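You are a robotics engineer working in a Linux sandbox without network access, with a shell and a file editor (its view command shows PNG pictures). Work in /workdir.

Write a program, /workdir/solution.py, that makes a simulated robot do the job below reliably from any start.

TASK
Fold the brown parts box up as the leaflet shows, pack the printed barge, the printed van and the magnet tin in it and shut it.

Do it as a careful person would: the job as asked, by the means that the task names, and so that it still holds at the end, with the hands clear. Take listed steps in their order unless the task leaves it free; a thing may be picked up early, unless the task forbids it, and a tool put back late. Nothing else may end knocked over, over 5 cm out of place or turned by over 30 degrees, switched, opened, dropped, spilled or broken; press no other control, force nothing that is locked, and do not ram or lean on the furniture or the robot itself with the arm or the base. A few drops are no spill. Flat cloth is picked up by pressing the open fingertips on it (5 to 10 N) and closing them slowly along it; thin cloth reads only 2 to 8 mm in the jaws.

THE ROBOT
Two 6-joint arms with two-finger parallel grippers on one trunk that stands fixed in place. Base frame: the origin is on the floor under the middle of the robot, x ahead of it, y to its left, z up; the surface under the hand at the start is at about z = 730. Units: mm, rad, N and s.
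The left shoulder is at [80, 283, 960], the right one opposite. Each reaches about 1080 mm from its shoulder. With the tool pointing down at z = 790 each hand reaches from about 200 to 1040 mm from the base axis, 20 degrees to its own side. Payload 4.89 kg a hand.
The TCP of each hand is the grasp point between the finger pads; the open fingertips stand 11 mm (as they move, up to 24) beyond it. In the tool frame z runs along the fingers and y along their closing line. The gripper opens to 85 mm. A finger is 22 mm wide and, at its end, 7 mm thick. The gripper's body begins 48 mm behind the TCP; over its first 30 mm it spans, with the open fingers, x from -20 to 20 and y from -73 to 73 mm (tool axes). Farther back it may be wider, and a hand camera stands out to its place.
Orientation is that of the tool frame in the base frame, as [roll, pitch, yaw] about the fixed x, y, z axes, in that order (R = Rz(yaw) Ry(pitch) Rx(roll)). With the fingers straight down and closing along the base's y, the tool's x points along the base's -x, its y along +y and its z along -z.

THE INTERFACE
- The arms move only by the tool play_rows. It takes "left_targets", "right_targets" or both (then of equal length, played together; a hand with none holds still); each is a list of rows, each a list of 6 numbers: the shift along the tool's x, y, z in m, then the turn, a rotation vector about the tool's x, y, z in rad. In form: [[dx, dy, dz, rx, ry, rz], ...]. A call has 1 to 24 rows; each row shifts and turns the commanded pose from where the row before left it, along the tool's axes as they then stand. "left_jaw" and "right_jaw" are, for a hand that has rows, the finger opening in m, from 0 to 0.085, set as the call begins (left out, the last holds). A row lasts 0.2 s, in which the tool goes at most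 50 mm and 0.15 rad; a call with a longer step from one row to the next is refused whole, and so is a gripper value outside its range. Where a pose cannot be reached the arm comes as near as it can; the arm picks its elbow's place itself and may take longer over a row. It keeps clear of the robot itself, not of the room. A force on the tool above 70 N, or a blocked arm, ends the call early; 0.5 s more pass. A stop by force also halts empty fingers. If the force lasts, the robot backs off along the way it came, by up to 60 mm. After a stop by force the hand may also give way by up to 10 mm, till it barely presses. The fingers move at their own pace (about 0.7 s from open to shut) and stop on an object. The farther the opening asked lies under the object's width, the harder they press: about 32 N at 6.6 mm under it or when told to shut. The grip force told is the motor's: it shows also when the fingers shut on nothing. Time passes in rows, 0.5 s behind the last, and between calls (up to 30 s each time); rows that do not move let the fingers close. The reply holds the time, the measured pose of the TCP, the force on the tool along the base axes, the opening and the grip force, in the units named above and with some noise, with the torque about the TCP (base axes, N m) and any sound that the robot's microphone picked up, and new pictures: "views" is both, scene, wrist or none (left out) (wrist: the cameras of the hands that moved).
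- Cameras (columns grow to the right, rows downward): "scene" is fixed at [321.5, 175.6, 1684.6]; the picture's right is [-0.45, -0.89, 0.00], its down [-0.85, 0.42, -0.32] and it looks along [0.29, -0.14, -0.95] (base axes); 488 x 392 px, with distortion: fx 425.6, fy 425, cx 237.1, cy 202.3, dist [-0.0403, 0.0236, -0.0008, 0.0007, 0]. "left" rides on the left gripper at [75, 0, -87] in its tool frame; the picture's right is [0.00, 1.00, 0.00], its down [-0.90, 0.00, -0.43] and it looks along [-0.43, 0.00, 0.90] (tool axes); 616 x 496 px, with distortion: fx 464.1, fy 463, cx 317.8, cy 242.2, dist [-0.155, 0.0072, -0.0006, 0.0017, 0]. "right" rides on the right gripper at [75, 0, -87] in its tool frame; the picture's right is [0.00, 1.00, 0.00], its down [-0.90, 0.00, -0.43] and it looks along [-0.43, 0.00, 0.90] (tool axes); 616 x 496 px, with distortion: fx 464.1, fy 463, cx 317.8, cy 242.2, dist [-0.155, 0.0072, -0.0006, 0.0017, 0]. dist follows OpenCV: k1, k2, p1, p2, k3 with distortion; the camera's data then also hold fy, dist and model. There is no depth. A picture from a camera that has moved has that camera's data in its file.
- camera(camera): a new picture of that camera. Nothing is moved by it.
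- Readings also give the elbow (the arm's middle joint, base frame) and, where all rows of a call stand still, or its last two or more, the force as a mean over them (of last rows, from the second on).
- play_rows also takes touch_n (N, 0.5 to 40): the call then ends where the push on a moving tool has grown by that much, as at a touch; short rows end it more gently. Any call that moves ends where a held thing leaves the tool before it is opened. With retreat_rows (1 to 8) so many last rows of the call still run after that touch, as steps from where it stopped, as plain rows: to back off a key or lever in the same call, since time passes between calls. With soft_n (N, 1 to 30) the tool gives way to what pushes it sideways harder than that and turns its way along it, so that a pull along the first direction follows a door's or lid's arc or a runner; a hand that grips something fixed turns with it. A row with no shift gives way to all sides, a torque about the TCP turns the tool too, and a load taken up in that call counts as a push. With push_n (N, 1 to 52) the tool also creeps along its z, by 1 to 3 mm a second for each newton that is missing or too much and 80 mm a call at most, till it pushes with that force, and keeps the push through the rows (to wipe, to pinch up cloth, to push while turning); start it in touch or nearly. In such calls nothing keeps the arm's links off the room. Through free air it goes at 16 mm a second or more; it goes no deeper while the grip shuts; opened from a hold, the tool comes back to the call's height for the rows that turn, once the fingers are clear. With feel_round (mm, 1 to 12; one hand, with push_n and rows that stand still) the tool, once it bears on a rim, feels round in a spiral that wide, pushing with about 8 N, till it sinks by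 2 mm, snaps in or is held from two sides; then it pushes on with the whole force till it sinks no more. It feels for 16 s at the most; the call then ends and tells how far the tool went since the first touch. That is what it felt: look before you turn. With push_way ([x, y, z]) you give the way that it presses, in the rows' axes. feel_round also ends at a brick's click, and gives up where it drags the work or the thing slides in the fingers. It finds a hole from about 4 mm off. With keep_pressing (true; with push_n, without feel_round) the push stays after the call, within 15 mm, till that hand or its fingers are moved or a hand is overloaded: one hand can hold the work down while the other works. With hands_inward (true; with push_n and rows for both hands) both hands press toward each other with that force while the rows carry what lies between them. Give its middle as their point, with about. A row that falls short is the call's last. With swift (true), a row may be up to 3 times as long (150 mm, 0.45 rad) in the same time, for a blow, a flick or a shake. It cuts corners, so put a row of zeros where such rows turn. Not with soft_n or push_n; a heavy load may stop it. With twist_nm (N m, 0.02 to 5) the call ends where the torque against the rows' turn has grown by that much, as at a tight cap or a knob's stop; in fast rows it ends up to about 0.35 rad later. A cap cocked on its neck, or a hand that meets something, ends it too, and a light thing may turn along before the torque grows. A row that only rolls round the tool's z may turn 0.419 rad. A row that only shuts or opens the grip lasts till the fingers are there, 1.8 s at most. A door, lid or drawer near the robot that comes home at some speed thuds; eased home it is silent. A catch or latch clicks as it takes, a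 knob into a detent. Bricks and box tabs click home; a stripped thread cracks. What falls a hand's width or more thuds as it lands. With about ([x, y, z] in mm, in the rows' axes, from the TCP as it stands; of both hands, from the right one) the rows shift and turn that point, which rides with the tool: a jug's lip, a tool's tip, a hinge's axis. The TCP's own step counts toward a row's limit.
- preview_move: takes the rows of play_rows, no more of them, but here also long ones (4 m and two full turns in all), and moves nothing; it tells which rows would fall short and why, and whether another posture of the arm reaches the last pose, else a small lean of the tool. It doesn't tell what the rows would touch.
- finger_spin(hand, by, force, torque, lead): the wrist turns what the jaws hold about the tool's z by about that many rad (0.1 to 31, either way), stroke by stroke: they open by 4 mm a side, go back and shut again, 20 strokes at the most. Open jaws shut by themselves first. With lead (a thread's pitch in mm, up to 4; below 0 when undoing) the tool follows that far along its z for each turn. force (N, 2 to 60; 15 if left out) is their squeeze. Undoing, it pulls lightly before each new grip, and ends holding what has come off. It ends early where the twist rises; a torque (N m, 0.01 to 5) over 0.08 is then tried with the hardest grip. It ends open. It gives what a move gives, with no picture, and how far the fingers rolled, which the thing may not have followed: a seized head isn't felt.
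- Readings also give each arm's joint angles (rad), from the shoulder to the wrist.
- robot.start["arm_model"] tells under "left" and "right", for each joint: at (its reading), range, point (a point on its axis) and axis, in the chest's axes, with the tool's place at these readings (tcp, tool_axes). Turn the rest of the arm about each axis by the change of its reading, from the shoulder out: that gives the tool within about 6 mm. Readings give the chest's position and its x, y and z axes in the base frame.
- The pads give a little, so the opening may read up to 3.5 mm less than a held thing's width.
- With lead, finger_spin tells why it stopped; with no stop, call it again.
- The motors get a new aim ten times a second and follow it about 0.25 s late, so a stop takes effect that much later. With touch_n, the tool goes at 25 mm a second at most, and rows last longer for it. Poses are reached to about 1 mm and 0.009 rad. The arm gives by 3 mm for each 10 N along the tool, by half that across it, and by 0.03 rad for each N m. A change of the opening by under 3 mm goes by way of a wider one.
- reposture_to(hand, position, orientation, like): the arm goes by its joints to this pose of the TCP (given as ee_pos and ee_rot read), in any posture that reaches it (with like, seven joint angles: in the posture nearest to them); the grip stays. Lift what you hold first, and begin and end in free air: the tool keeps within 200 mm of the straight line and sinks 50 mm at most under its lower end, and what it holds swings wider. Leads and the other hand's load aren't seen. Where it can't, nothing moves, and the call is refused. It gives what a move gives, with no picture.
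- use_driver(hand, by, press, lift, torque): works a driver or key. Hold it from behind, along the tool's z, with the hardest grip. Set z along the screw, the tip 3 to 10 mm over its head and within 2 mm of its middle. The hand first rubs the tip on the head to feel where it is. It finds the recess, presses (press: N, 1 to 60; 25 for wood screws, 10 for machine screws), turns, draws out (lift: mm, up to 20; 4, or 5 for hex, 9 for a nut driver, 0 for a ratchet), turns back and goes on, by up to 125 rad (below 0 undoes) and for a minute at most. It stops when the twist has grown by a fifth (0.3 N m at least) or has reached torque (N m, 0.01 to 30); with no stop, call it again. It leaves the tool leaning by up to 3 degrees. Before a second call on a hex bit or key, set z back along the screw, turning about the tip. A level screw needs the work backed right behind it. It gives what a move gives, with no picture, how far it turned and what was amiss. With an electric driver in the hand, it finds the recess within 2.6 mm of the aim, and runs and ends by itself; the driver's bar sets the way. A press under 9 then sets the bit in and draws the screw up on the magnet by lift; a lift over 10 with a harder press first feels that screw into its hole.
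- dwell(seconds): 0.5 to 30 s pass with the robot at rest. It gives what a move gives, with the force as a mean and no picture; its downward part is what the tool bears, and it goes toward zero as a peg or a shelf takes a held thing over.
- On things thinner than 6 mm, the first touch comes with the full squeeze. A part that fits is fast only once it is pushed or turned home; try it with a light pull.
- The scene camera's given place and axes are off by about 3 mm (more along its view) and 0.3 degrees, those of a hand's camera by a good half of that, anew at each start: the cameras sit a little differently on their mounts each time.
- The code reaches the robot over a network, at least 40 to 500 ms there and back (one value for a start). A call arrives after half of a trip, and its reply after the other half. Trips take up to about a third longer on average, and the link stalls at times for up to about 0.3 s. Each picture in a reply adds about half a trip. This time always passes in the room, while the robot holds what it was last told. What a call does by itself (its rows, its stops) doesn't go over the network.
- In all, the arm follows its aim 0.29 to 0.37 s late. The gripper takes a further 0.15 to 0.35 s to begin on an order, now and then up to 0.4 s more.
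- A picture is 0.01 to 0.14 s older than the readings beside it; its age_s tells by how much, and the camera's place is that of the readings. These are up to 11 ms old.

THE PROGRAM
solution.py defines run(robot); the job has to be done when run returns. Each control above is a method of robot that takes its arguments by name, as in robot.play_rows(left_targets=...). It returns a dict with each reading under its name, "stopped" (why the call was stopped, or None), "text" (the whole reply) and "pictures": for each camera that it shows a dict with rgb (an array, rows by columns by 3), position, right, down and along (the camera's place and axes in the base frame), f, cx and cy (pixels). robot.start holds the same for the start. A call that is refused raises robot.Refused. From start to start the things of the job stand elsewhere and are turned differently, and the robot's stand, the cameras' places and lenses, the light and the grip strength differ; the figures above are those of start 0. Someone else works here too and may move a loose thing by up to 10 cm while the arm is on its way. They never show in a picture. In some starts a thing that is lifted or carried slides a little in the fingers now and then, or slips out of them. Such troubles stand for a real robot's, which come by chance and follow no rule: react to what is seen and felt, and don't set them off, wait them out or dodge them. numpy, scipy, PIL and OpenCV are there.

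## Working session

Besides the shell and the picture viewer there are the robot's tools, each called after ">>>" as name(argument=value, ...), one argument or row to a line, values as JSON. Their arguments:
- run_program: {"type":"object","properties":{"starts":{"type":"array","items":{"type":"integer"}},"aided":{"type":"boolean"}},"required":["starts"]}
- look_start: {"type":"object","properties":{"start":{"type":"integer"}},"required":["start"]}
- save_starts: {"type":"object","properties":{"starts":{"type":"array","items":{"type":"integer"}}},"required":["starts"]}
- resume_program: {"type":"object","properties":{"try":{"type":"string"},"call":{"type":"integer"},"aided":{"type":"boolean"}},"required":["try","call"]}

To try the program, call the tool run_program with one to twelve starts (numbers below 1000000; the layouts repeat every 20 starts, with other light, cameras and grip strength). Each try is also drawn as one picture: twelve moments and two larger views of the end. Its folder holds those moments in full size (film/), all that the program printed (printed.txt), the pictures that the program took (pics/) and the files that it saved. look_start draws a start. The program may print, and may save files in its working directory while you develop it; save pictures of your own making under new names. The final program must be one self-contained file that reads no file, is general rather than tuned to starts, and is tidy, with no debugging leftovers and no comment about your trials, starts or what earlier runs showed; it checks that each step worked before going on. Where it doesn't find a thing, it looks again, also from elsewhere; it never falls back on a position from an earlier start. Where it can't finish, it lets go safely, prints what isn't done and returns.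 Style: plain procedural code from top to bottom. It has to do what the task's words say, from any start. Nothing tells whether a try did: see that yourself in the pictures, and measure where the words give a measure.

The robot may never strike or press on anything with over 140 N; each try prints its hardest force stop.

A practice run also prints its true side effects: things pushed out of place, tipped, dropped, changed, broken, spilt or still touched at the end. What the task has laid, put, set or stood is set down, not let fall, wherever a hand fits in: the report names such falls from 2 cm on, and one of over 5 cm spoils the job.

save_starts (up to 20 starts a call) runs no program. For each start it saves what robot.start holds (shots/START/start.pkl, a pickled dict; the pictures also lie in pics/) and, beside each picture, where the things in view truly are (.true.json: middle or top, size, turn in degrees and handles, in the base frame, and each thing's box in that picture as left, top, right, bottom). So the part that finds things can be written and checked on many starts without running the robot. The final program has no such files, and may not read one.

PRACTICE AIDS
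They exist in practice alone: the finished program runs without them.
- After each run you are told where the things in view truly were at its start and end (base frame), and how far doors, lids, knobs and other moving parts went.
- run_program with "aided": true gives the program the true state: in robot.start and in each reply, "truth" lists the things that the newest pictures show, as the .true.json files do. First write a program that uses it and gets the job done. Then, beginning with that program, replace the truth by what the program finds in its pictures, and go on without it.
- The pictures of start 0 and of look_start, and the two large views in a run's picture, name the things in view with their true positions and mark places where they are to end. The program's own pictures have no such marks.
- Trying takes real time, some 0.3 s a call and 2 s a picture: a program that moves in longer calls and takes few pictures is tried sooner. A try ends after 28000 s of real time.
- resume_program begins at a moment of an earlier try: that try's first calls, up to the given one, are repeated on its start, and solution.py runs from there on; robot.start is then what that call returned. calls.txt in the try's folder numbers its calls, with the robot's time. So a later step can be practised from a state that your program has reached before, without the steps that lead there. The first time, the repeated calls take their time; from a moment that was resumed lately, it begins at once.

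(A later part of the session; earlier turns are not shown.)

```bash
cd /workdir && cat src/p7_motion.py src/p9_run.py
```

```text
# -------------------------------------------------------------------------------------- motion

def apart(first, second):
    """The shift and the turn (a rotation vector in the first pose's axes) between two poses."""
    return second[:3, 3] - first[:3, 3], Rotation.from_matrix(first[:3, :3].T @ second[:3, :3]).as_rotvec()


def split_rows(paths, stride):
    """Cut the hands' paths into rows of equal number, with the pose that each row ends at."""
    rows, reached = {hand: [] for hand in paths}, {hand: [state.aim[hand]] for hand in paths}
    for targets in zip(*paths.values()):
        gaps = {hand: apart(reached[hand][-1], target) for hand, target in zip(paths, targets)}
        count = 1 + int(max(max(np.linalg.norm(shift) / stride, np.linalg.norm(turn) / 0.13)
                            for shift, turn in gaps.values()) - 1e-6)
        for hand, (shift, turn) in gaps.items():
            for _ in range(count):
                position, axes = reached[hand][-1][:3, 3], reached[hand][-1][:3, :3]
                rows[hand].append(np.r_[axes.T @ shift / count / 1000, turn / count].tolist())
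                axes = axes @ Rotation.from_rotvec(turn / count).as_matrix()
                reached[hand].append(pose(position + shift / count, axes))
    return rows, reached


def take_note(reply):
    """Keep a reply's readings, and count the clicks that were heard."""
    state.reading = reply
    state.clicks += sum(line.count('click') for line in reply['text'].splitlines() if 'heard' in line)


def play(paths, stride=40, jaw=None, **options):
    """Move the hands through their poses, `stride` mm a row; true if an asked-for touch ended it."""
    rows, reached = split_rows(paths, stride)
    count = len(next(iter(rows.values())))
    for first in range(0, count, 24):
        arguments = {hand + '_targets': rows[hand][first:first + 24] for hand in paths}
        if jaw is not None:
            arguments.update({hand + '_jaw': jaw / 1000 for hand in paths})
        try:
            take_note(state.robot.play_rows(**arguments, **options))
        except state.robot.Refused as refusal:
            raise Trouble(str(refusal))
        stopped = state.reading['stopped']
        for hand in paths:
            state.aim[hand] = measured(hand) if stopped else reached[hand][min(first + 24, count)]
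        if stopped and 'left the tool' in stopped:
            if state.load:
                raise Trouble(f'the {state.load} slipped out of the fingers')
            return play({hand: path[-1:] for hand, path in paths.items()}, stride, jaw, **options)
        if stopped and 'touch_n' not in options:
            raise Trouble(stopped)
        if stopped:
            return True
    return False


def move(hand, poses, stride=40, rest=0, **options):
    """Move one hand through poses and keep it at the last for `rest` rows."""
    poses = list(np.reshape(poses, (-1, 4, 4)))
    return play({hand: poses + poses[-1:] * rest}, stride, **options)


def nudge(hand, offset, stride=40, **options):
    return move(hand, shifted(state.aim[hand], offset), stride, **options)


def retreat(hand, poses, stride=15, **options):
    """A move that ends in free air, where the arm's small offset and the force's zero are taken anew."""
    move(hand, poses, stride, rest=3, **options)
    state.aim[hand], state.zero[hand] = measured(hand), np.array(state.reading[hand + '_force'])


def glide(hand, poses, stride=40, **options):
    """A move through free air that has to arrive."""
    retreat(hand, poses, stride, **options)
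    if np.linalg.norm(apart(state.aim[hand], np.reshape(poses, (-1, 4, 4))[-1])[0]) > 20:
        raise Trouble(f'the {hand} arm fell short')


def wait(seconds):
    take_note(state.robot.dwell(seconds=seconds))


def box_way(direction):
    """A direction of the box frame in the base frame."""
    return table_frame(state.box)[:3, :3] @ direction


def force(hand, direction):
    """The force on a hand along a direction of the box frame."""
    return (state.reading[hand + '_force'] - state.zero[hand]) @ box_way(direction)


def opening(hand):
    return state.reading[hand + '_opening']


def placed(poses):
    """Poses of the box frame in the base frame."""
    return table_frame(state.box) @ poses


def blend(hand, start, end):
    """Poses from one to the other, with the wrist spinning the way that keeps it inside its range."""
    spins = arm_joints(hand, np.array([start, end])).spin
    tilt = np.degrees(np.linalg.norm(end[:3, 2] - start[:3, 2]))
    count = 2 + int(max(np.linalg.norm(end[:3, 3] - start[:3, 3]) / 35, (abs(spins[1] - spins[0]) + tilt) / 6))
    poses = np.linspace(start, end, count)
    along = poses[:, :3, 2] = unit(poses[:, :3, 2])
    link = arm_joints(hand, poses).link
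    cos, sin = heading(np.linspace(*spins, count))[:, :, None]
    poses[:, :3, 0] = -link * cos - np.cross(along, link) * sin
    poses[:, :3, 1] = np.cross(along, poses[:, :3, 0])
    return poses[1:]


def things(without=None):
    """Point clouds of all that a hand must keep clear of."""
    points = [item_points(name, place) for name, place in state.items.items() if name != without]
    if state.box is not None:
        points.append(carried(table_frame(state.box), box_points(state.folds)))
    return [state.scenery] + ([cKDTree(np.concatenate(points))] if points else [])


def routes(hand, start, end):
    """Waypoints worth trying between two poses, the plainest first."""
    def above(point, height):
        return raised(point, max(0, state.table + height - point[2, 3]))

    yield [start, end]
    if state.load:
        for angle in (-90, -45, -135, 0, 180):
            via = pose(level(state.box[:2] + 170 * heading(state.box[2] + angle), start[2, 3]), end[:3, :3])
            if on_map(state.room, via[:3, 3]) > 10:
                yield [start, via, end]
    for height in (130, 220, 310):
        yield [start, above(start, height), above(end, height), end]
    yield [start, backed(start, 60), backed(end, 80), end]
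    for height, (x, y) in product((220, 310), ((0, 130), (-130, 130), (-130, 0), (-130, 260), (0, 260), (130, 130))):
        aside = (x, y * HANDS[hand], 0)
        first, last = above(start, height), above(end, height)
        yield [start, first, shifted(first, aside), shifted(last, aside), last, end]
        yield [start, shifted(first, aside), shifted(last, aside), backed(end, 80), end]


def best_route(hand, target, jaw=None):
    """Poses that take a hand to a target, and by how much they keep clear of all things."""
    start, obstacles, other = state.aim[hand], things(state.load), spheres_now(OTHER[hand])
    width = np.clip(max(opening(hand), jaw or 0), 0, 85)
    options = []
    for route in routes(hand, start, target):
        legs = [blend(hand, a, b) for a, b in zip(route, route[1:]) if not np.allclose(a, b)]
        path = np.concatenate([start[None], *legs, target[None]])
        room = clearance(hand, path, width, obstacles, other)
        steps = np.arange(len(path))
        wanted = np.minimum(room[0] + steps, room[-1] + steps[::-1]) - 2
        margin = (room - np.minimum(wanted, 25 if state.load else 12)).min()
        options.append(SimpleNamespace(path=path[1:], margin=margin))
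        if margin >= 0:
            break
    return max(options, key=lambda option: option.margin)


def travel(hand, target, jaw=None):
    """Take a hand to a pose through free air."""
    route = best_route(hand, target, jaw)
    if route.margin < -12:
        raise Trouble(f'the {hand} hand has no free way')
    glide(hand, route.path, jaw=jaw)


def park(hand):
    """Take a hand out of the way, to its own side."""
    for x, y in ((310, 480), (230, 660), (110, 780)):
        spot = np.array([x, y * HANDS[hand]])
        if state.box is None or np.linalg.norm(spot - state.box[:2]) > 430:
            break
    target = pose(level(spot, state.table + 320), tool_axes((60, 420 * HANDS[hand]) - spot))
    if np.linalg.norm(apart(state.aim[hand], target)[0]) > 20:
        travel(hand, target)


def park_both():
    for hand in HANDS:
        park(hand)


def withdraw(hand, height=70):
    """Lift a hand straight off the work."""
    retreat(hand, raised(state.aim[hand], height))


def pin(hand, hold, push=25):
    """Press the box down with shut fingers, from a pose just over it, and keep pressing."""
    travel(hand, approach(hold), jaw=0)
    if move(hand, hold, 10, touch_n=5):
        raise Trouble('the box is not where it was seen')
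    state.pinning = hand
    move(hand, state.aim[hand], rest=2, push_n=push, push_way=(-hold[2, :3]).tolist(), keep_pressing=True)
    if not 2 < hold[2, 3] - measured(hand)[2, 3] < 22:
        raise Trouble('the box is not where it was seen')


def unpin():
    """Lift the hand that pins the box.  Its aim has crept well under where it stands."""
    hand, state.pinning = state.pinning, None
    if hand:
        state.aim[hand][:3, 3] = measured(hand)[:3, 3]
        retreat(hand, raised(state.aim[hand], state.reading[hand + '_force'][2] / 2 + 12), 40)


# ------------------------------------------------------------------------------------- looking

def take_picture(name):
    picture = dict(state.robot.camera(camera=name)['pictures'][name], name=name)
    picture['position'] = picture['position'] + state.mounts[name] @ camera_axes(picture)
    picture['arms'] = []
    for hand in HANDS:
        centres, radii, _ = spheres_now(hand)
        in_view = FINGER_SPHERES if hand == name and opening(hand) > 60 else slice(None)
        picture['arms'] += zip(centres[0, in_view], radii[in_view] + 3)
    return picture


def look_from(hand, poses, jaw=0):
    """Take a hand's picture from the first of these poses that it can take."""
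    room = clearance(hand, np.array(poses), jaw, things(), spheres_now(OTHER[hand]))
    if room.max() < 0:
        raise Trouble(f'the {hand} hand cannot look there')
    travel(hand, poses[np.argmax(np.minimum(room, 10))], jaw)
    return take_picture(hand)


def overhead(hand, spot, height):
    """Poses with the camera looking straight down on a spot or short of it, the handiest first."""
    found = []
    for short in (0, 70, 140):
        above = level(spot[:2] + short * unit((60, 420 * HANDS[hand]) - spot[:2]), state.table + height)
        poses = np.array([pose(above - axes @ (75, 0, -87), axes)
                          for axes in (tool_axes(heading(angle), -25) for angle in range(0, 360, 30))])
        found += list(poses[np.argsort(abs(arm_joints(hand, poses).spin))])
    return found


def look_down(hand, spot, height):
    park(OTHER[hand])
    return look_from(hand, overhead(hand, np.array(spot, float), height), 85)


def nearer_hand(spot):
    return 'left' if spot[1] > 0 else 'right'


def box_point(point):
    return carried(table_frame(state.box), level(point))


def move_box(place):
    """Note a new place of the box, and with it of all that is packed."""
    for name in state.packed:
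        shift = table_frame(place) @ np.linalg.inv(table_frame(state.box))
        x, y, _ = carried(shift, level(state.items[name]))
        state.items[name] = np.array([x, y, state.items[name][2] + place[2] - state.box[2]])
    state.box = place


def see_box(picture, loose=()):
    """Find the box in a picture, near where it was or else anywhere; true if it was found."""
    loose = loose or state.unsure
    sure, fair = (0.55, 0.45) if picture['name'] == 'scene' else (0.8, 0.6)
    fits = [] if state.box is None else [fit_box(picture, state.box, state.folds, loose)]
    if not fits or fits[0].agreement < sure:
        middle, half = (MAP_MIDDLE, 550) if state.box is None else (state.box, 200)
        fits += [fit_box(picture, place, state.folds, loose) for place in search_box(picture, middle, half)
                 if not state.folds or abs(wrapped(place[2] - state.box[2])) < 90]
    best = max(fits, key=lambda fit: fit.agreement)
    if best.agreement < fair:
        return False
    move_box(best.place)
    state.folds, state.colours[picture['name']] = best.folds, best.colour
    return True


def inspect(loose=(), focus=(0, 40)):
    """Look at the box from above, with the other hand out of the way, and return the picture."""
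    hand = nearer_hand(state.box)
    for hand, height in ((hand, 380), (OTHER[hand], 460)):
        picture = look_down(hand, box_point(focus), height)
        if see_box(picture, loose):
            note_items(picture, list(state.items), state.box, 330, 0.6)
            return picture
    raise Trouble('the box is not to be seen')


def confirm(creases, focus=(0, 40), slack=15):
    """See that these creases have stayed as they were folded."""
    folded = {name: state.folds[name] for name in creases}
    inspect(creases, focus)
    for name, angle in folded.items():
        if state.folds[name] < angle - slack:
            raise Trouble(f'the {name} did not stay folded')
    state.folds.update(folded)


def lid_is_down():
    """Look at the box aslant, from where a lid that stood ajar would show against the bare table."""
    hand = nearer_hand(state.box)
    park(OTHER[hand])
    views = []
    for angle in sorted((0, 180, 30, 150, 60, 120, 90),
                        key=lambda angle: -min(on_map(state.room, box_point((0, -50) - 150 * heading(angle))), 45)):
        axes = tool_axes(heading(angle), 20)
        views.append(pose(level(230 * heading(angle), 260) - axes @ (75, 0, -87), axes))
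    picture = look_from(hand, placed(np.array(views)), 85)
    if not see_box(picture):
        return False
    view = top_view(picture, state.box, 270, 1.0)
    shut, ajar = (silhouette(view, state.box, {**state.folds, 'lid': angle}) for angle in (90, 80))
    return card_evidence(view, state.colours[hand])[ajar & ~grown(shut, 4)].mean() < 0


def set_camera_right(picture, shift):
    """Correct a camera's place by this shift, in this picture and in all later ones."""
    state.mounts[picture['name']] = state.mounts[picture['name']] + camera_axes(picture) @ shift
    picture['position'] = picture['position'] + shift


def true_to_size(picture):
    """Correct a camera's place along its view, so that the flat blank shows at its true size."""
    shifts = np.arange(-14, 15, 2)[:, None] * camera_axes(picture)[2]
    fits = np.array([fit_box(dict(picture, position=picture['position'] + shift), state.box, {}).agreement
                     for shift in shifts])
    if fits.max() > 0.7:
        set_camera_right(picture, np.average(shifts, 0, np.maximum(fits - fits.max() + 0.1, 0)))
    return picture


def calibrate():
    """Set the hands' cameras right by views of the blank from opposite sides; return the views."""
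    hand = nearer_hand(state.box)
    for _ in range(3):
        pictures = [true_to_size(look_down(hand, box_point((0, 49)), 460))]
        across = state.aim[hand][:3, 0]
        poses = sorted(overhead(hand, box_point((0, 49)), 460), key=lambda view: round(view[:3, 0] @ across))
        pictures.append(true_to_size(look_from(hand, poses, 85)))
        pictures.append(true_to_size(look_down(OTHER[hand], box_point((0, 49)), 460)))
        places = [state.box[:2] for picture in pictures if see_box(picture)]
        if len(places) == 3 and np.ptp(places, axis=0).max() < 14:
            first, second = (camera_axes(picture)[:2, :2].T for picture in pictures[:2])
            true_place = places[0] + first @ np.linalg.lstsq(first - second, places[1] - places[0], None)[0]
            set_camera_right(pictures[1], level(true_place - places[1]))
            set_camera_right(pictures[2], level(true_place - places[2]))
            state.box[:2] = true_place
            return pictures[1:]
    raise Trouble('the views of the box do not agree')


def survey():
    """Find the blank, set the cameras right by it, and map the table."""
    for hand in HANDS:
        glide(hand, raised(state.aim[hand], max(0, state.table + 320 - state.aim[hand][2, 3])), jaw=0)
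        park(hand)
    spots = [(550, 0), (500, -300), (500, 300), (350, -150), (700, -150)]
    found = see_box(take_picture('scene'))
    while spots and not found:
        spot = spots.pop(0)
        found = see_box(look_down(nearer_hand(spot), spot, 520))
    if not found:
        raise Trouble('the box is not to be seen')
    pictures = calibrate()
    park_both()
    scene = take_picture('scene')
    place = state.box
    if see_box(scene) and np.linalg.norm(place[:2] - state.box[:2]) < 25:
        set_camera_right(scene, level(place - state.box))
        state.box = place
    for picture in [*pictures, scene]:
        if picture['name'] in state.colours:
            add_to_map(picture)
    finish_map()
    return scene


def note_items(picture, names, middle, half, scale, least=0.62):
    """Note those of these items that the picture shows, and return their names."""
    found = find_items(picture, names, middle, half, scale, least) if picture['name'] in state.colours else {}
    state.items.update(found)
    return set(found)


def locate_items(names, scene=None):
    """Find these items on the table: with the scene camera, or else with the hands' cameras."""
    if scene is None:
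        park_both()
        scene = take_picture('scene')
    missing = set(names) - note_items(scene, names, state.box, 620, 0.5)
    spots = [state.box[:2] + 270 * heading(angle) for angle in range(0, 360, 45)] + [state.box[:2]]
    spots.sort(key=lambda spot: -on_map(state.room, spot))
    for spot in [state.items[name][:2] for name in missing if name in state.items] + spots:
        if missing and on_map(distance_from(state.support), spot) < 40 * CELL:
            picture = look_down(nearer_hand(spot), spot, 460)
            add_to_map(picture)
            finish_map()
            missing -= note_items(picture, missing, spot, 400, 0.7, 0.5)
    if missing:
        raise Trouble(f'the {" and the ".join(missing)} cannot be found')
    for name in names:
        spot = np.int32((state.items[name][:2] - MAP_MIDDLE + MAP_HALF) * CELL)
        state.bare |= cv2.circle(np.zeros(state.bare.shape, np.uint8), spot, int(45 * CELL), 1, -1) > 0
    finish_map()


# ------------------------------------------------------------------------------------- the job

def start(robot):
    state.robot, state.reading = robot, robot.start
    state.aim = {hand: measured(hand) for hand in HANDS}
    state.zero = {hand: np.zeros(3) for hand in HANDS}
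    state.mounts = {name: np.zeros(3) for name in ('scene', *HANDS)}
    state.table, state.box, state.clicks = 730.0, None, 0
    state.folds, state.items, state.colours, state.plan = {}, {}, {}, {}
    state.packed, state.unsure, state.shunned = set(), [], []
    state.load = state.carrier = state.pinning = None
    state.scenery = cKDTree(np.zeros((1, 3)))
    size = int(2 * MAP_HALF * CELL)
    state.bare, state.covered, state.leaflets, state.mat = np.zeros((4, size, size), bool)


def let_go(hand):
    """Set down what a hand holds, and take it off the work."""
    if state.load and hand == state.carrier:
        state.load = None
        if opening(hand) > 10:
            move(hand, raised(state.aim[hand], state.table + 18 - state.aim[hand][2, 3]), 4, touch_n=2.5)
    if hand == state.pinning:
        unpin()
    if state.aim[hand][2, 3] < state.table + 170:
        if opening(hand) > 4:
            move(hand, state.aim[hand], rest=4, jaw=min(85, opening(hand) + 14))
        retreat(hand, backed(state.aim[hand], 90), 10)


def look_again():
    """Find the box, the angles of the unsure creases and the loose items afresh."""
    if state.items:
        park_both()
        scene, folds = take_picture('scene'), state.folds
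        see_box(scene)
        state.folds = folds
        at_the_box = note_items(inspect(), ITEMS, state.box, 150, 1.0)
        locate_items([name for name in ITEMS if name not in at_the_box | state.packed], scene)


def persevere(steps, creases, action, *arguments):
    """Make room for these steps and do the action; after trouble, look again and try anew."""
    state.unsure = []
    for attempt in range(1, TRIES + 1):
        try:
            if attempt > 1:
                look_again()
            if steps:
                make_room(steps)
            return action(*arguments)
        except Trouble as trouble:
            print(f'{action.__name__}: {trouble}')
            state.unsure = creases
            for hand in sorted(HANDS, key=lambda hand: hand == state.pinning):
                with suppress(Trouble):
                    let_go(hand)
            if attempt == TRIES:
                raise


def find_everything():
    locate_items(list(ITEMS), survey())


def jobs():
    """The job's parts in order: words, the steps to make room for, the creases at stake, the action."""
    tray, lid = ['right side', 'left side', 'front'], ['right wing', 'left wing', 'flap', 'lid']
    right, left = ([f'{label} {part}' for part in ('side', 'front ear', 'back ear')] for label in SIDES)
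    return [
        ('find the box and the items', [], [], find_everything),
        ('fold the right side', tray, right[:1], fold_side, 'right'),
        ('fold the left side', tray, left[:1], fold_side, 'left'),
        ('fold the right ears', tray, right, fold_ears, 'right'),
        ('fold the left ears', tray[1:], left, fold_ears, 'left'),
        ('fold and lock the front wall', tray[2:], list(LOCKED_FRONT), fold_front),
        ('fold the right wing', lid, ['right wing'], fold_wing, 'right'),
        ('fold the left wing', lid[1:], ['left wing'], fold_wing, 'left'),
        ('crease the flap', lid[2:], [], lift_flap),
        ('raise the back wall', lid[3:], ['back wall', 'lid'], raise_back_wall),
        *[(f'pack the {name}', [], [], pack, *list(ITEMS)[:count]) for count, name in enumerate(ITEMS, 1)],
        ('shut the lid', lid[3:], ['back wall', 'lid', 'flap'], shut_lid),
        ('take the hands away', [], [], park_both),
    ]


def run(robot):
    start(robot)
    left = jobs()
    try:
        while left:
            persevere(*left[0][1:])
            left.pop(0)
    except Trouble:
        print('Not done: ' + ', '.join(job[0] for job in left))
    else:
        print('The box is folded, packed and shut.')
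```

```bash
cd /workdir && wc -l runs/056_start78/log.txt && grep -n "job\|JOB\|====" runs/056_start78/log.txt | head -40; tail -75 runs/056_start78/log.txt | cut -c1-230
```

```text
504 runs/056_start78/log.txt
497:    persevere(*job[1:]); checkpoint('j%d'%i)
293 878s push_and_lift<raise_back_wall r [ -0.1 224.2  26.7] F[-1.4  0.2  2. ] op0.0 
294 880s push_and_lift<raise_back_wall r [ -0.6 222.   27. ] F[-0.8 -0.1  0.8] op0.0 
!! raise_back_wall: the lid would not come up
295 883s retreat<let_go r [ -0.4 222.1 115.9] F[ 0.   0.4 -0.1] op0.0 
296 884s retreat<unpin<let_go l [ -2.3 -65.3  58.2] F[-0.3 -1.2 -1.5] op0.2 
297 888s retreat<let_go l [  -2.2 -130.1  124.2] F[-0.2 -0.5 -0.5] op0.2 
298 893s retreat<glide<travel l [463.3  23.5 290.2] F[-0.8  0.3 -0.3] op0.2 
299 896s retreat<glide<travel l [541.3  49.9 317.8] F[ 0.3  0.1 -0.8] op0.2 
300 901s retreat<glide<travel r [-227.4  621.1  324.2] F[0.1 0.3 0.4] op0.0 
301 CAM scene look_again 
   fit 0.62 [700.3  90.  126.5] {'bw': -11, 'l': 0} 0.5s
   SEE scene True  err [2.3 1. ] 0.5
302 906s retreat<glide<travel l [-17.7  16.4 268.6] F[ 0.5 -0.3  0.4] op85.0 
303 CAM left look_from<look_down<inspect fw=89 iw=85 lbe=81 lfe=90 llw=98 ls=90 rbe=87 rfe=90 rs=90 wt=94
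   fit 0.93 [697.8  88.8 125.5] {'bw': -2, 'l': 0} 0.6s
   SEE left True  err [-0.2 -0.2] -0.5
   ITEMS ['van', 'barge', 'tin'] van (array([ 1.8, -0.6]), 2)
   ITEMS ['van', 'barge', 'tin'] van (array([ 0.8, -0.2]), 2)
   ITEMS ['barge', 'tin'] barge (array([-0.2, -1.2]), -1) tin (array([ 1.8, -4.2]), -4)
   PLACE [682.8  88.8 125.5] [-15.   0.   0.] 3s
304 925s retreat<glide<travel l [-84.1 -93.9 134.9] F[-1.2  0.1  0.3] op85.0 
305 CAM left pick<shift_item<make_room fw=89 iw=85 lbe=81 lfe=90 ls=90 rbe=87 rfe=90 rs=90 wt=94
   ITEMS ['van'] van (array([ 0.8, -0.2]), 2)
306 928s retreat<glide<pick l [-82.3 -93.1  84.8] F[-0.4  0.   0.4] op69.9 
307 931s pick<shift_item<make_room l [-81.4 -93.3  24.8] F[ 0.4 -0.   0.2] op69.9 
308 934s pick<shift_item<make_room l [-81.4 -93.3  25.1] F[-0.8 -0.4  0.4] op47.9 
309 936s retreat<glide<pick l [-81.5 -93.6  91.7] F[-0.7  0.   0.5] op47.9 
310 938s retreat<glide<travel l [ -74.9 -133.2   88.3] F[0.1 0.  0.1] op47.9 
311 943s set_down<shift_item<make_room l [ -75.4 -138.2   25.1] F[-1.2 -0.4 -0.2] op47.9 stopped in row 18 (left hand): the force on the tool changed by as much as was asked; the commanded pose now l
312 945s set_down<shift_item<make_room l [ -74.9 -137.4   25.2] F[ 1.3  0.7 -0.7] op57.2 
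313 948s retreat<set_down<shift_item l [ -76.3 -135.9  104.6] F[-0.6 -0.5  0.8] op57.2 
314 953s retreat<glide<travel l [541.9  89.9 320.6] F[-0.1 -0.5 -0.3] op57.2 
315 959s retreat<glide<travel l [139.2   8.  156.1] F[-0.6 -0.5 -0.7] op0.3 
316 962s retreat<glide<travel l [  1.1 -20.  100.4] F[ 0.3 -0.4 -0.3] op0.3 
317 966s slide_box<make_room l [  0.1 -20.4  28.7] F[0.3 0.1 0.8] op0.3 stopped in row 21 (left hand): the force on the tool changed by as much as was asked; the commanded pose now l
318 969s slide_box<make_room l [12.5  0.  28.4] F[-0.1 -1.7  3.3] op0.3 
319 971s slide_box<make_room l [  4.2 -14.2  98.6] F[-0.   0.3 -0.9] op0.3 
320 976s retreat<glide<travel l [-26.4  26.2 263.9] F[-0.2  0.4  0.7] op84.8 
321 978s retreat<glide<travel l [-27.9  27.3 270.7] F[ 0.6  0.5 -1. ] op84.8 
322 CAM left look_from<look_down<inspect fw=89 iw=85 lbe=81 lfe=90 llw=98 ls=90 rbe=87 rfe=90 rs=90 wt=94
   fit 0.91 [683.2  87.8 126.3] {'bw': -2, 'l': -1} 0.6s
   SEE left True  err [-0.8  0.8] 0.3
   ITEMS ['van', 'barge', 'tin']
323 988s retreat<glide<travel l [ -7.6 -73.1 159.8] F[-0.6 -0.8 -1.6] op0.0 
324 991s retreat<glide<travel l [  -0.1 -103.8  128. ] F[-0.8 -0.1  0.4] op0.0 
325 994s pin<begin<raise_back_wall l [ -1.3 -70.5  78.4] F[ 0.6 -0.4 -0.4] op0.0 
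326 995s pin<begin<raise_back_wall l [ -0.9 -71.7  71.5] F[ 3.5  0.8 25.5] op0.0 
327 1000s retreat<glide<travel r [  0.9 152.6 231.7] F[ 0.7  1.2 -0.1] op0.0 
328 CAM right look_from<begin<raise_back_wall fw=89 iw=85 lbe=81 lfe=90 ls=90 rbe=87 rfe=90 rlw=95 rs=90 wt=94
   fit 0.77 [683.2  89.8 127.1] {'bw': -1, 'l': -1} 0.6s
   fit 0.81 [681.9  88.2 126.6] {'bw': 0, 'l': -1} 0.5s
   SEE right True  err [-2.1  1.2] 0.6
329 1004s retreat<glide<travel r [  0.6 272.7  76.1] F[-0.3 -1.2  0.4] op0.0 
330 1007s retreat<glide<raise_back_wall r [  0.1 276.5  34.1] F[ 0.7  0.4 -0.1] op0.0 
331 1011s raise_back_wall r [ -1.9 234.9  50.6] F[ 1.2 -0.4  1.1] op0.0 
332 1013s raise_back_wall r [ -2.2 233.6  32.1] F[-0.5 -0.5 -0.3] op0.0 
333 1015s touch_table<raise_back_wall r [ -1.  233.6  27.6] F[-0.3  0.1 -0.1] op0.0 stopped in row 7 (right hand): the force on the tool changed by as much as was asked; the commanded pose now l
334 1017s push_and_lift<raise_back_wall r [ -0.7 230.1  28.3] F[-0.6  0.7 -0.1] op0.0 
335 1018s push_and_lift<raise_back_wall r [ -0.  226.4  27.6] F[ 1.3 -0.6  0.2] op0.0 
336 1020s push_and_lift<raise_back_wall r [ -0.2 223.   28.7] F[ 0.9  0.9 -0.4] op0.0 
337 1022s push_and_lift<raise_back_wall r [ -1.2 220.1  27.7] F[-0.1 -0.5  0.1] op0.0 
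!! raise_back_wall: the lid would not come up
338 1025s retreat<let_go r [ -0.5 219.5 116.6] F[ 0.4 -0.2  0. ] op0.0 
339 1027s retreat<unpin<let_go l [ -3.  -68.5  60.5] F[-0.3 -0.  -0.2] op0.0 
340 1030s retreat<let_go l [  -2.8 -135.3  123.3] F[-0.4  0.2  0. ] op0.0 
Traceback (most recent call last):
  File "solution.py", line 1984, in go
    persevere(*job[1:]); checkpoint('j%d'%i)
    ~~~~~~~~~^^^^^^^^^^
  File "solution.py", line 1872, in persevere
    return action(*arguments)
  File "solution.py", line 1721, in raise_back_wall
    raise Trouble('the lid would not come up')
<run_path>.Trouble: the lid would not come up
```

```bash
cd /workdir && cat src/p5_paths.py src/p6_plan.py; cat src/dev.py
```

```text
# ------------------------------------------------------------------- tool paths in the box frame

FLOOR_EDGE = 61.5
WALL = 45.0
LID = 114.6
TAB = 36


def fingers(crease, out, point, lean=0.0, corner=-1):
    """Shut fingers, narrow side to the box, with the tip's inner (-1) or outer (+1) corner at a
    point given as (outward, upward) from a crease."""
    axes = tool_axes(out, lean)
    where = level(crease, CARD / 2) + level(out) * point[0] + UP * point[1]
    return pose(where - axes @ (10 * corner, 0, 23), axes)


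def at_front(point, lean, corner=-1):
    return fingers((0, -FLOOR_EDGE), FRONT, point, lean, corner)


def at_back(point, lean, corner=-1):
    return fingers((0, FLOOR_EDGE), BACK, point, lean, corner)


def behind(angle, distance):
    """Where the tip's corner is when it bears on the outer face of a panel raised to this angle."""
    return distance * heading(angle) - 2.5 * heading(angle + 90)


def on_lid(wall, lid, distance):
    return WALL * heading(wall) + behind(wall + lid, distance)


def sweep_path(crease, out, length, top, lean=20, depth=11):
    """Get under a panel that stands off the table, and fold it over to `top`."""
    path = []
    for angle in np.linspace(15, top, int((top - 15) / 7) + 2):
        tilt = max(0, min(np.interp(angle, [25, 60], [lean - 10, lean]), 174 - angle))
        if angle < 90 - tilt:
            point = (length * heading(angle) - 1.5 * heading(angle + 90)
                     - depth * heading(90 - tilt) + heading(-tilt))
        else:
            point = behind(angle, length - depth)
        lowest = 20 * np.sin(np.radians(tilt)) + 3.5
        if angle < 57 and point[1] < lowest:
            point = point + (lowest - point[1]) * np.array([np.tan(np.radians(tilt)), 1])
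        path.append(fingers(crease, out, point, tilt))
    return np.array([shifted(path[0], level(out) * 8)] + path)


def ear_path(side, end):
    """Swing an ear of a raised side inward, far enough that it springs back to square."""
    crease = np.array([side * 84.5, end * 58.5, 16])
    tip = np.array([(a * x, b * y, 0) for x, y in ((11, 6.5), (7, 12)) for a in (1, -1) for b in (1, -1)])
    path = []
    for angle in np.linspace(-60, 162, 25):
        axes = tool_axes((side, 0), np.interp(angle, [90, 150], [10, -2]))
        cos, sin = heading(angle)
        along, normal = np.array([-side * sin, end * cos, 0]), np.array([-side * cos, -end * sin, 0])
        where = crease + 38 * along - normal * (1.5 + (tip @ axes.T @ normal).max())
        path.append(pose(where - 24 * axes[:, 2], axes))


def inner_wall_path():
    """Carry the front wall up by its inner wall, then roll that over the ears and down inside."""
    carry = (((98, 11), 10), ((90, 11), 10), ((84, 22), 10), ((75, 36), 10), ((58, 54), 10), ((38, 69), 10),
             ((17, 76), 8), ((-7, 73), 4), ((-27, 62), 0), ((-35, 54), 0))
    roll = ((-17, 47), (-17, 40), (-20, 34), (-23, 27), (-24, 18), (-25, 11))
    return np.array([at_front(point, lean) for point, lean in carry] + [at_front(point, 0, 1) for point in roll])


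def at_inner_wall(point):
    return at_front(point, -7, 1)


def astride_tab(way, point=(1.5, 6), lean=0, width=10):
    """Jaws across the front wall at a tab, the outer fingertip at a point (outward, upward) from its crease."""
    tilt = Rotation.from_euler('x', lean, degrees=True).as_matrix()
    tip = np.array([TAB * way, -FLOOR_EDGE - point[0], CARD / 2 + point[1]])
    return pose(tip + tilt @ (0, width / 2, tip_depth(width)), tilt @ tool_axes((way, 0)))


def holding(tip, out, lean=30):
    axes = tool_axes(out, lean)
    return pose(np.array(tip, float) - 24 * axes[:, 2], axes)


def approach(hold):
    return raised(backed(hold, 50), 15)


def wall_top_holds(way):
    """Ways to press on the top of the front wall, leaning away from the hand that holds its inner wall."""
    return np.array([fingers((-68 * way, -56.5), heading(90 + 90 * way + turn), (0, 61), lean, 1)
                     for turn in (0, 25, -25, 45, -45) for lean in (40, 50)])


def holds_at(point, away):
    """Ways to pin the flat card at a point, leaning more or less away from the other hand."""
    return np.array([holding(level(point, CARD + 11), heading(bearing(away) + turn))
                     for turn in (0, 30, -30, 60, -60)])


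GATHER_FRONT = (((1, 20), 45, 65), ((1, 21), 43, 52), ((1, 22), 30, 42), ((1, 22), 15, 34), ((1, 19), 3, 27),
                ((1, 12), 0, 20), ((1.5, 6), 0, 16))
WALL_HOLD = holding((0, -52.5, 62), FRONT, 45)
RAISE_BACK_WALL = np.array(
    [*sweep_path((0, FLOOR_EDGE + WALL), BACK, LID, 66, lean=38, depth=14)]
    + [at_back(on_lid(*place), lean) for place, lean in (
        ((0, 70, 50), 38), ((0, 72, 20), 40), ((5, 65, 20), 40), ((20, 52, 24), 38), ((40, 45, 30), 34),
        ((60, 42, 36), 30), ((80, 42, 43), 30), ((92, 44, 50), 30))])
LEAVE_BACK_WALL = np.array([at_back(on_lid(*place), 30) for place in ((70, 35, 40), (45, 25, 35), (30, 20, 30))])
BRING_LID = np.array(
    [at_back(on_lid(*place), 30) for place in (
        (35, 30, 25), (45, 35, 25), (55, 42, 25), (65, 48, 25), (75, 52, 25), (86, 54, 27), (89, 56, 40),
        (89, 57, 62))])
TUCK_FLAP = np.array([at_front((-FLOOR_EDGE - y, z - CARD / 2), 6)
                      for y, z in ((-85, 84), (-72, 82), (-66, 75), (-58, 64), (-49, 53))])
LEAVE_FLAP = np.array([at_front((18, 58), 6), at_front((38, 88), 30)])
LOWER_LID = np.array([at_back(on_lid(89, lid, 42), 30, 1) for lid in (63, 69, 75, 81)])
PRESS_LID = np.array([at_back(on_lid(89, lid, distance), 30, 1) for lid, distance in ((87, 44), (92, 50))])


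def step(out, holds, footing, *ways):
    """What the planner needs to know of a step: the way out, the holder's choices, the points where
    the worker needs the table, and for each way to do it the worker's paths."""
    return SimpleNamespace(out=out, holds=holds, footing=footing,
                           ways=[np.concatenate([[*path[::3], path[-1]] for path in paths]) for paths in ways])


def side_step(side):
    crease, out = (81.5 * side, 0), (side, 0)
    paths = [[fingers(crease, out, (WALL + 6, 0))], sweep_path(crease, out, WALL, 160),
             ear_path(side, -1), ear_path(side, 1), [raised(ear_path(side, end)[0], 55) for end in (-1, 1)]]
    return step(out, holds_at((-18 * side, 0), (-side, 0)), [(145 * side, 0)], paths)


def wing_step(side):
    crease, out = (77 * side, 176), (side, 0)
    paths = [[fingers(crease, out, (43.5, 0))], sweep_path(crease, out, 37.5, 170, depth=9)]
    return step(out, holds_at((-14 * side, 162), (-side, 0)), [(133 * side, 176)], paths)


STEPS = {
    'right side': side_step(1),
    'left side': side_step(-1),
    'front': step(FRONT, holds_at((0, 44), BACK), [(0, -171)], *[
        [[at_front((100, 0), 0)], inner_wall_path(), [at_inner_wall((-19, 11))], [astride_tab(way)]]
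        for way in (1, -1)]),
    'half-raised front': step(FRONT, holds_at((0, 44), BACK), [], *[
        [[backed(astride_tab(way, (46, 20), 45, 80), 50)], [astride_tab(way, *place) for place in GATHER_FRONT]]
        for way in (1, -1)]),
    'right wing': wing_step(1),
    'left wing': wing_step(-1),
    'flap': step(BACK, holds_at((0, 145), FRONT), [(0, 275)], [[at_back((202, 0), 0)], [at_back((176, 34), 0)]]),
    'lid': step(BACK, WALL_HOLD[None], [(0, 275)],
                [[at_back((205, 5), 0)], [backed(RAISE_BACK_WALL[0], 30)], RAISE_BACK_WALL, BRING_LID, PRESS_LID]),
}


# ------------------------------------------------------------------------------------ planning

def face_points(corners, spacing):
    """Points spread over a flat convex face."""
    rim = np.concatenate([np.linspace(a, b, int(np.linalg.norm(b - a) / spacing) + 2)
                          for a, b in zip(corners, np.roll(corners, 1, 0))])
    middle = corners.mean(0)
    rings = int(np.linalg.norm(corners - middle, axis=1).max() / spacing) + 2
    return np.linspace(rim, middle[None], rings).reshape(-1, 3)


def box_points(folds, spacing=14):
    return np.concatenate([face_points(faces[1], spacing) for faces in box_faces(folds).values()])


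def item_points(name, place):
    length, width, height = ITEMS[name][0]
    corners = np.array([(1, 1, 2), (1, -1, 2), (-1, -1, 2), (-1, 1, 2)]) * (length, width, height) / 2
    return carried(table_frame(place), face_points(corners, 10))


def wall_top_room(hand, way, frame):
    """The room that each of the holds on the front wall leaves while the other hand holds the inner wall."""
    holds = wall_top_holds(way)
    workers = [arm_spheres(OTHER[hand], (frame @ other)[None])
               for other in (at_inner_wall((-9, 2)), raised(astride_tab(way), 35))]
    return np.min([clearance(hand, frame @ poses, 0, [state.scenery], worker)
                   for poses in (raised(holds, -14), approach(holds)) for worker in workers], axis=0)


def cast(name, place):
    """The best worker, hold and way for a step with the box at this place, and the room they leave."""
    task, frame = STEPS[name], table_frame(place)
    options = []
    for worker in HANDS:
        holder = OTHER[worker]
        holding_room = np.minimum(*(clearance(holder, frame @ poses, 0, [state.scenery])
                                    for poses in (task.holds, approach(task.holds))))
        for way, poses in zip((1, -1), task.ways):
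            working_room = clearance(worker, frame @ poses, 0, [state.scenery]).min()
            if 'front' in name and working_room > -20:
                working_room = min(working_room, wall_top_room(holder, way, frame).max())
            for index, hold in enumerate(frame @ task.holds):
                room = min(working_room, holding_room[index])
                if room > -20:
                    room = min(room, clearance(worker, frame @ poses, other=arm_spheres(holder, hold[None])).min())
                options.append((min(room, 25) - 0.5 * index, room, worker, index, way))
    _, room, worker, index, way = max(options)
    return SimpleNamespace(room=room, worker=worker, holder=OTHER[worker], hold=task.holds[index], way=way)


def slide_path(place):
    """The places that the box passes on its way to this one, turning about the blank's middle."""
    ends = np.array([state.box, place])
    ends[:, :2] += [49 * heading(end[2] + 90) for end in ends]
    path = np.linspace(*ends, 9)
    path[:, :2] -= [49 * heading(between[2] + 90) for between in path]
    return path


def slide_holds(place):
    """Where the hands press to slide the box there: one hand will do unless it has to turn."""
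    frames = np.array([table_frame(between) for between in slide_path(place)])
    near_holds = [holding((0, -15, CARD + 2), heading(angle), 12) for angle in (-90, -45, -135, 0, 180)]
    far_holds = [holding((0, y, CARD + 2), heading(angle), 12) for y in (190, 135) for angle in (90, 45, 135, 0, 180)]
    for hand in sorted(HANDS, key=lambda hand: -HANDS[hand] * state.box[1]):
        for hold in near_holds:
            if clearance(hand, frames @ hold, 0, [state.scenery]).min() < 3:
                continue
            if place[2] == state.box[2]:
                return {hand: hold}
            for second in far_holds:
                borne = on_map(state.room, (frames @ second)[:, :3, 3]).min() > 10
                if borne and all(
                        clearance(OTHER[hand], frame @ second, 0, [state.scenery],
                                  arm_spheres(hand, (frame @ hold)[None]))[0] > 3 for frame in frames[::2]):
                    return {hand: hold, OTHER[hand]: second}
    return None


def keep_out(names, place):
    """Where no item may lie while the box is brought to this place and these steps are done there."""
    low = []
    for name in names:
        centres, radii, _ = arm_spheres('left', np.concatenate(STEPS[name].ways))
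        low.append(centres[centres[..., 2] - radii < 24])
    points = [carried(table_frame(place), np.concatenate(low))]
    if np.any(place != state.box):
        card = box_points(state.folds)
        points += [carried(table_frame(between), card) for between in slide_path(place)]
    return cKDTree(np.concatenate(points)[:, :2])


def in_the_way(zone, name, place, margin=20):
    return zone.query(item_points(name, place)[:, :2])[0].min() < margin


def best_place(names):
    """The place, as near as may be, where the table and the arms allow these steps."""
    outline = np.concatenate([faces[0] for faces in box_faces(state.folds).values()])
    footing = np.array([level(point) for name in names for point in STEPS[name].footing]
                       + [(x, y, 0) for x in (-75, 75) for y in (-55, 55)])
    shifts = np.mgrid[-300:301:15, -300:301:15].reshape(2, -1).T
    travel = np.linalg.norm(shifts, axis=1)
    options = []
    for turn in (0, 20, -20, 40, -40, 60, -60, 80, -80):
        frame = table_frame(state.box + (0, 0, turn))
        room = on_map(state.room, shifts[:, None] + carried(frame, footing)[:, :2]).min(1)
        gap = on_map(state.gap, shifts[:, None] + carried(frame, outline)[:, :2]).min(1)
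        cost = (0.2 * travel + 20 * ((travel > 0) | (turn != 0)) + 25 * (turn != 0) + 0.5 * abs(turn)
                + 4 * np.maximum(12 - room, 0) + 4 * np.maximum(12 - gap, 0))
        options += [(cost[i], *shifts[i], turn) for i in np.flatnonzero((room > 0) & (gap > 0))]
    least, best = np.inf, None
    for cost, *change in sorted(options)[:1500]:
        if cost >= least:
            break
        place = state.box + change
        gaps = [on_map(state.gap, carried(table_frame(between), outline)).min() for between in slide_path(place)]
        cost += np.inf if min(gaps) < min(gaps[0], 5) else 0
        cost += np.inf if 'lid' in names and not state.packed and packing_reach(place) < 10 else 0
        for name in names[::-1]:
            if cost < least:
                room = cast(name, place).room
                cost += np.inf if room < 0 else 6 * max(7 - room, 0)
        if cost < least:
            zone = keep_out(names, place)
            cost += 30 * sum(in_the_way(zone, *item) for item in state.items.items())
        if cost < least and (not any(change) or slide_holds(place)):
            least, best = cost, place
    if best is None:
        raise Trouble('there is no room on the table to go on')
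    return best


# ---- dev wrapper
import pickle as _pk, time as _t, traceback as _tb, os as _os
np.set_printoptions(suppress=True,precision=1,linewidth=200)
_L=open('log.txt','w')
def log(*a): _L.write(' '.join(map(str,a))+'\n'); _L.flush()
_T={}; _N=[0]
class _R:
    def __init__(s,r): s.r=r; s.start=r.start; s.Refused=r.Refused
    def __getattr__(s,n):
        def f(**k):
            import sys
            fr=sys._getframe(1); names=[]
            while fr and len(names)<7:
                if fr.f_code.co_name not in('play','move','nudge','run','persevere','go','<module>','<lambda>'): names.append(fr.f_code.co_name)
                if fr.f_code.co_name=='run': break
                fr=fr.f_back
            r=getattr(s.r,n)(**k); _N[0]+=1
            t=r.get('truth')
            if t:
                t=t.get('things',t) if isinstance(t,dict) else t
                _T.clear(); _T.update({x['name'].replace('brown parts box ',''):x for x in t})
            if n=='camera':
                log(_N[0],'CAM',k['camera'],'<'.join(names[1:4]),' '.join(f"{''.join(w[0] for w in m.split())}={x['now']:.0f}" for m,x in sorted(_T.items()) if abs(x.get('now',0))>1))
            else:
                hs=[h for h in HANDS if h+'_targets' in k] or list(HANDS)
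                B=table_frame(state.box) if state.box is not None else np.eye(4)
                heard=[l for l in r['text'].split('\n') if l.startswith('heard') or 'short' in l]
                log(_N[0],'%.0fs'%r['clock'],'<'.join(names[:3]),*['%s %s F%s op%.1f'%(h[0],carried(np.linalg.inv(B),r[h+'_ee_pos']),np.array(r[h+'_force'])@B[:3,:3],r[h+'_opening']) for h in hs],(r['stopped'] or '')[:110],*heard)
            return r
        return f
def _wrap(name,after):
    f=globals()[name]
    def g(*a,**k):
        t=_t.time(); r=f(*a,**k); after(r,a,_t.time()-t); return r
    globals()[name]=g
def _box():
    b=_T.get('brown parts box')
    return ' err %s %.1f'%(state.box[:2]-b['centre'][:2],wrapped(state.box[2]-b['yaw'])) if b and state.box is not None else ''
_wrap('fit_box',lambda r,a,t:log('   fit %.2f'%r.agreement,r.place,{''.join(w[0] for w in n.split()):round(r.folds[n]) for n in (a[3] if len(a)>3 else ())},'%.1fs'%t))
_wrap('see_box',lambda r,a,t:log('   SEE',a[0]['name'],r,_box()))
_wrap('calibrate',lambda r,a,t:log('   CAL',state.mounts,_box()))
_wrap('best_place',lambda r,a,t:log('   PLACE',r,r-state.box,'%.0fs'%t))
_IN={'van':'printed van','tin':'magnet tin','barge':'printed barge'}
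_wrap('find_items',lambda r,a,t:log('   ITEMS',list(a[1]),*['%s %s'%(n,(p[:2]-_T[_IN[n]]['centre'][:2],round(wrapped(p[2]-_T[_IN[n]]['yaw'],180))) if _IN[n] in _T else p) for n,p in r.items()]))
_wrap('lid_is_down',lambda r,a,t:log('   LID',r))
def checkpoint(tag):
    d={k:v for k,v in vars(state).items() if k not in('robot','reading')}
    _pk.dump((_N[0],d),open('ck_%s.pkl'%tag,'wb')); log('== CHECKPOINT',tag,'call',_N[0])
def restore(robot,path):
    n,d=_pk.load(open(path,'rb')); vars(state).update(d); state.robot=robot; state.reading=robot.start; _N[0]=n
PEEK=True
def peek(c,force=False):
    if PEEK or force:
        r=state.robot.camera(camera=c); n=sum(l.count('click') for l in r['text'].splitlines() if 'heard' in l); state.clicks+=n
        if n: log('   CLICK',n)

_print=print
def print(*a): log('!!',*a); _print(*a)
def go(robot,ck=None,first=0,last=99):
    robot=_R(robot)
    if ck: restore(robot,ck)
    else: start(robot)
    try:
        for i,job in enumerate(jobs()):
            if first<=i<=last:
                persevere(*job[1:]); checkpoint('j%d'%i)
        if last==99:
            for h in HANDS: park(h)
            peek('scene',True)
    except Exception:
        log(_tb.format_exc()); _print(_tb.format_exc()[-300:])
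```

```bash
cd /workdir && grep -n "CHECKPOINT" runs/056_start78/log.txt; awk '/CHECKPOINT j7/{f=1} f{print} /!! raise_back/{if(f)exit}' runs/056_start78/log.txt | cut -c1-200
```

```text
83:== CHECKPOINT j0 call 22
119:== CHECKPOINT j1 call 51
152:== CHECKPOINT j2 call 78
185:== CHECKPOINT j3 call 105
217:== CHECKPOINT j4 call 131
266:== CHECKPOINT j5 call 168
313:== CHECKPOINT j6 call 205
347:== CHECKPOINT j7 call 232
379:== CHECKPOINT j8 call 255
== CHECKPOINT j7 call 232
233 711s retreat<glide<travel l [ -3.2 106.4 113. ] F[ 0.6  0.4 -0.4] op0.0 
234 713s retreat<glide<travel l [ -0.4 106.8  92.4] F[ 0.3 -1.1 -0.5] op0.0 
235 717s pin<begin<lift_flap l [  0.3 134.3  35.3] F[ 0.2  0.4 -0.4] op0.0 
236 718s pin<begin<lift_flap l [  0.3 133.8  28.2] F[ 7.1  4.7 28.2] op0.0 
237 722s retreat<glide<travel r [  2.1 191.7 227.4] F[-1.3 -0.7  1.1] op0.0 
238 CAM right look_from<begin<lift_flap iw=96 lbe=81 llw=98 ls=90 rbe=88 rlw=95 rs=90 wt=83
   fit 0.79 [652.5  63.7 126.8] {} 0.2s
   fit 0.11 [463.4 -57.1 194. ] {} 0.3s
   fit 0.12 [498.8 -78.1  79.9] {} 0.3s
   SEE right True  err [4.5 9.7] 0.8
239 726s retreat<glide<travel r [ -2.1 270.7  91.4] F[-0.7 -0.8 -0.4] op0.0 
240 728s retreat<glide<lift_edge r [  1.4 273.   31.6] F[-0.4 -0.3 -0.3] op0.0 
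241 731s touch_table<lift_edge<lift_flap r [  1.3 275.5  26.3] F[-0.6 -0.   0.3] op0.0 stopped in row 9 (right hand): the force on the tool changed by as much as was asked; the commanded pose now l
242 732s lift_edge<lift_flap r [  0.4 275.2  25.9] F[ 1.1 -0.6  1.8] op0.0 
243 734s push_and_lift<lift_edge<lift_flap r [ -0.5 264.8  25.8] F[0.6 2.  3.5] op0.0 
244 736s push_and_lift<lift_edge<lift_flap r [ -0.3 262.2  25.7] F[-1.1  2.1  3.5] op0.0 
245 738s push_and_lift<lift_edge<lift_flap r [  1.1 258.5  26. ] F[-0.5  0.6  3. ] op0.0 
246 740s push_and_lift<lift_edge<lift_flap r [  1.1 255.9  26.3] F[0.6 1.5 2.5] op0.0 
247 741s lift_edge<lift_flap r [  0.4 260.8  31. ] F[-0.   0.5 -0.1] op0.0 
248 743s lift_edge<lift_flap r [ -0.9 288.1  30.1] F[ 0.5 -0.2 -0.2] op0.0 
249 745s retreat<withdraw<end r [  0.1 288.9  97.8] F[ 0.4 -0.3  0.1] op0.0 
250 747s retreat<unpin<end l [ -2.9 142.   41.9] F[ 0.8  0.7 -0.5] op0.0 
251 749s retreat<end<lift_flap l [ -3.3 108.2 104.3] F[-1.1 -0.3  0.4] op0.0 
252 753s retreat<glide<travel r [-232.7  596.   321.7] F[ 0.4 -1.5 -0.6] op0.0 
253 759s retreat<glide<travel l [-24.6  98.7 251.4] F[ 0.5 -0.6  0.3] op85.3 
254 761s retreat<glide<travel l [-27.3  98.6 268.7] F[-1.3 -0.   0.8] op85.3 
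255 CAM left look_from<look_down<inspect fw=89 iw=96 lbe=81 llw=98 ls=90 rbe=88 rlw=95 rs=90 wt=83
   fit 0.77 [647.6  54.3 126.2] {} 0.2s
   fit 0.93 [647.2  54.  126. ] {} 0.2s
   SEE left True  err [-0.8  0. ] 0.1
   ITEMS ['van', 'barge', 'tin']
== CHECKPOINT j8 call 255
256 771s retreat<glide<travel l [ -7.1 -57.3 164.3] F[0.5 0.3 0.1] op0.0 
257 774s retreat<glide<travel l [  -0.9 -105.   130.4] F[ 0.8 -0.2 -0.1] op0.0 
258 777s pin<begin<raise_back_wall l [ -1.9 -69.8  79.9] F[-0.6 -0.9 -0.5] op0.0 
259 778s pin<begin<raise_back_wall l [ -2.2 -71.5  72.1] F[ 1.5  0.7 24.6] op0.0 
260 783s retreat<glide<travel r [  0.5 152.3 229.6] F[ 0.6 -0.2  0.2] op0.0 
261 CAM right look_from<begin<raise_back_wall fw=89 iw=96 lbe=81 llw=98 ls=90 rbe=88 rfe=90 rlw=95 rs=90 wt=83
   fit 0.92 [648.8  56.8 125.8] {} 0.2s
   SEE right True  err [0.8 2.8] -0.2
262 786s retreat<glide<travel r [ -2.  277.5  74.2] F[-0.1  0.6 -0.4] op0.0 
263 788s retreat<glide<raise_back_wall r [  2.  273.7  33.7] F[-0.7  1.   0.4] op0.0 
264 792s raise_back_wall r [  0.6 233.6  51.6] F[ 0.3 -0.5  1.4] op0.0 
265 794s raise_back_wall r [  0.  231.2  34. ] F[ 0.7 -0.7 -0.2] op0.0 
266 797s touch_table<raise_back_wall r [  0.1 231.9  27.2] F[-0.2 -0.7  1.4] op0.0 stopped in row 9 (right hand): the force on the tool changed by as much as was asked; the commanded pose now l
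267 798s push_and_lift<raise_back_wall r [ -0.1 229.6  28.1] F[0.1 0.3 0. ] op0.0 
268 800s push_and_lift<raise_back_wall r [ -1.1 226.7  28.1] F[-0.3 -0.2 -0.1] op0.0 
269 802s push_and_lift<raise_back_wall r [ -0.5 223.6  28.4] F[0.5 0.7 1. ] op0.0 
270 804s push_and_lift<raise_back_wall r [ -0.2 221.4  28.2] F[-0.  -0.4  0.6] op0.0 
!! raise_back_wall: the lid would not come up
```

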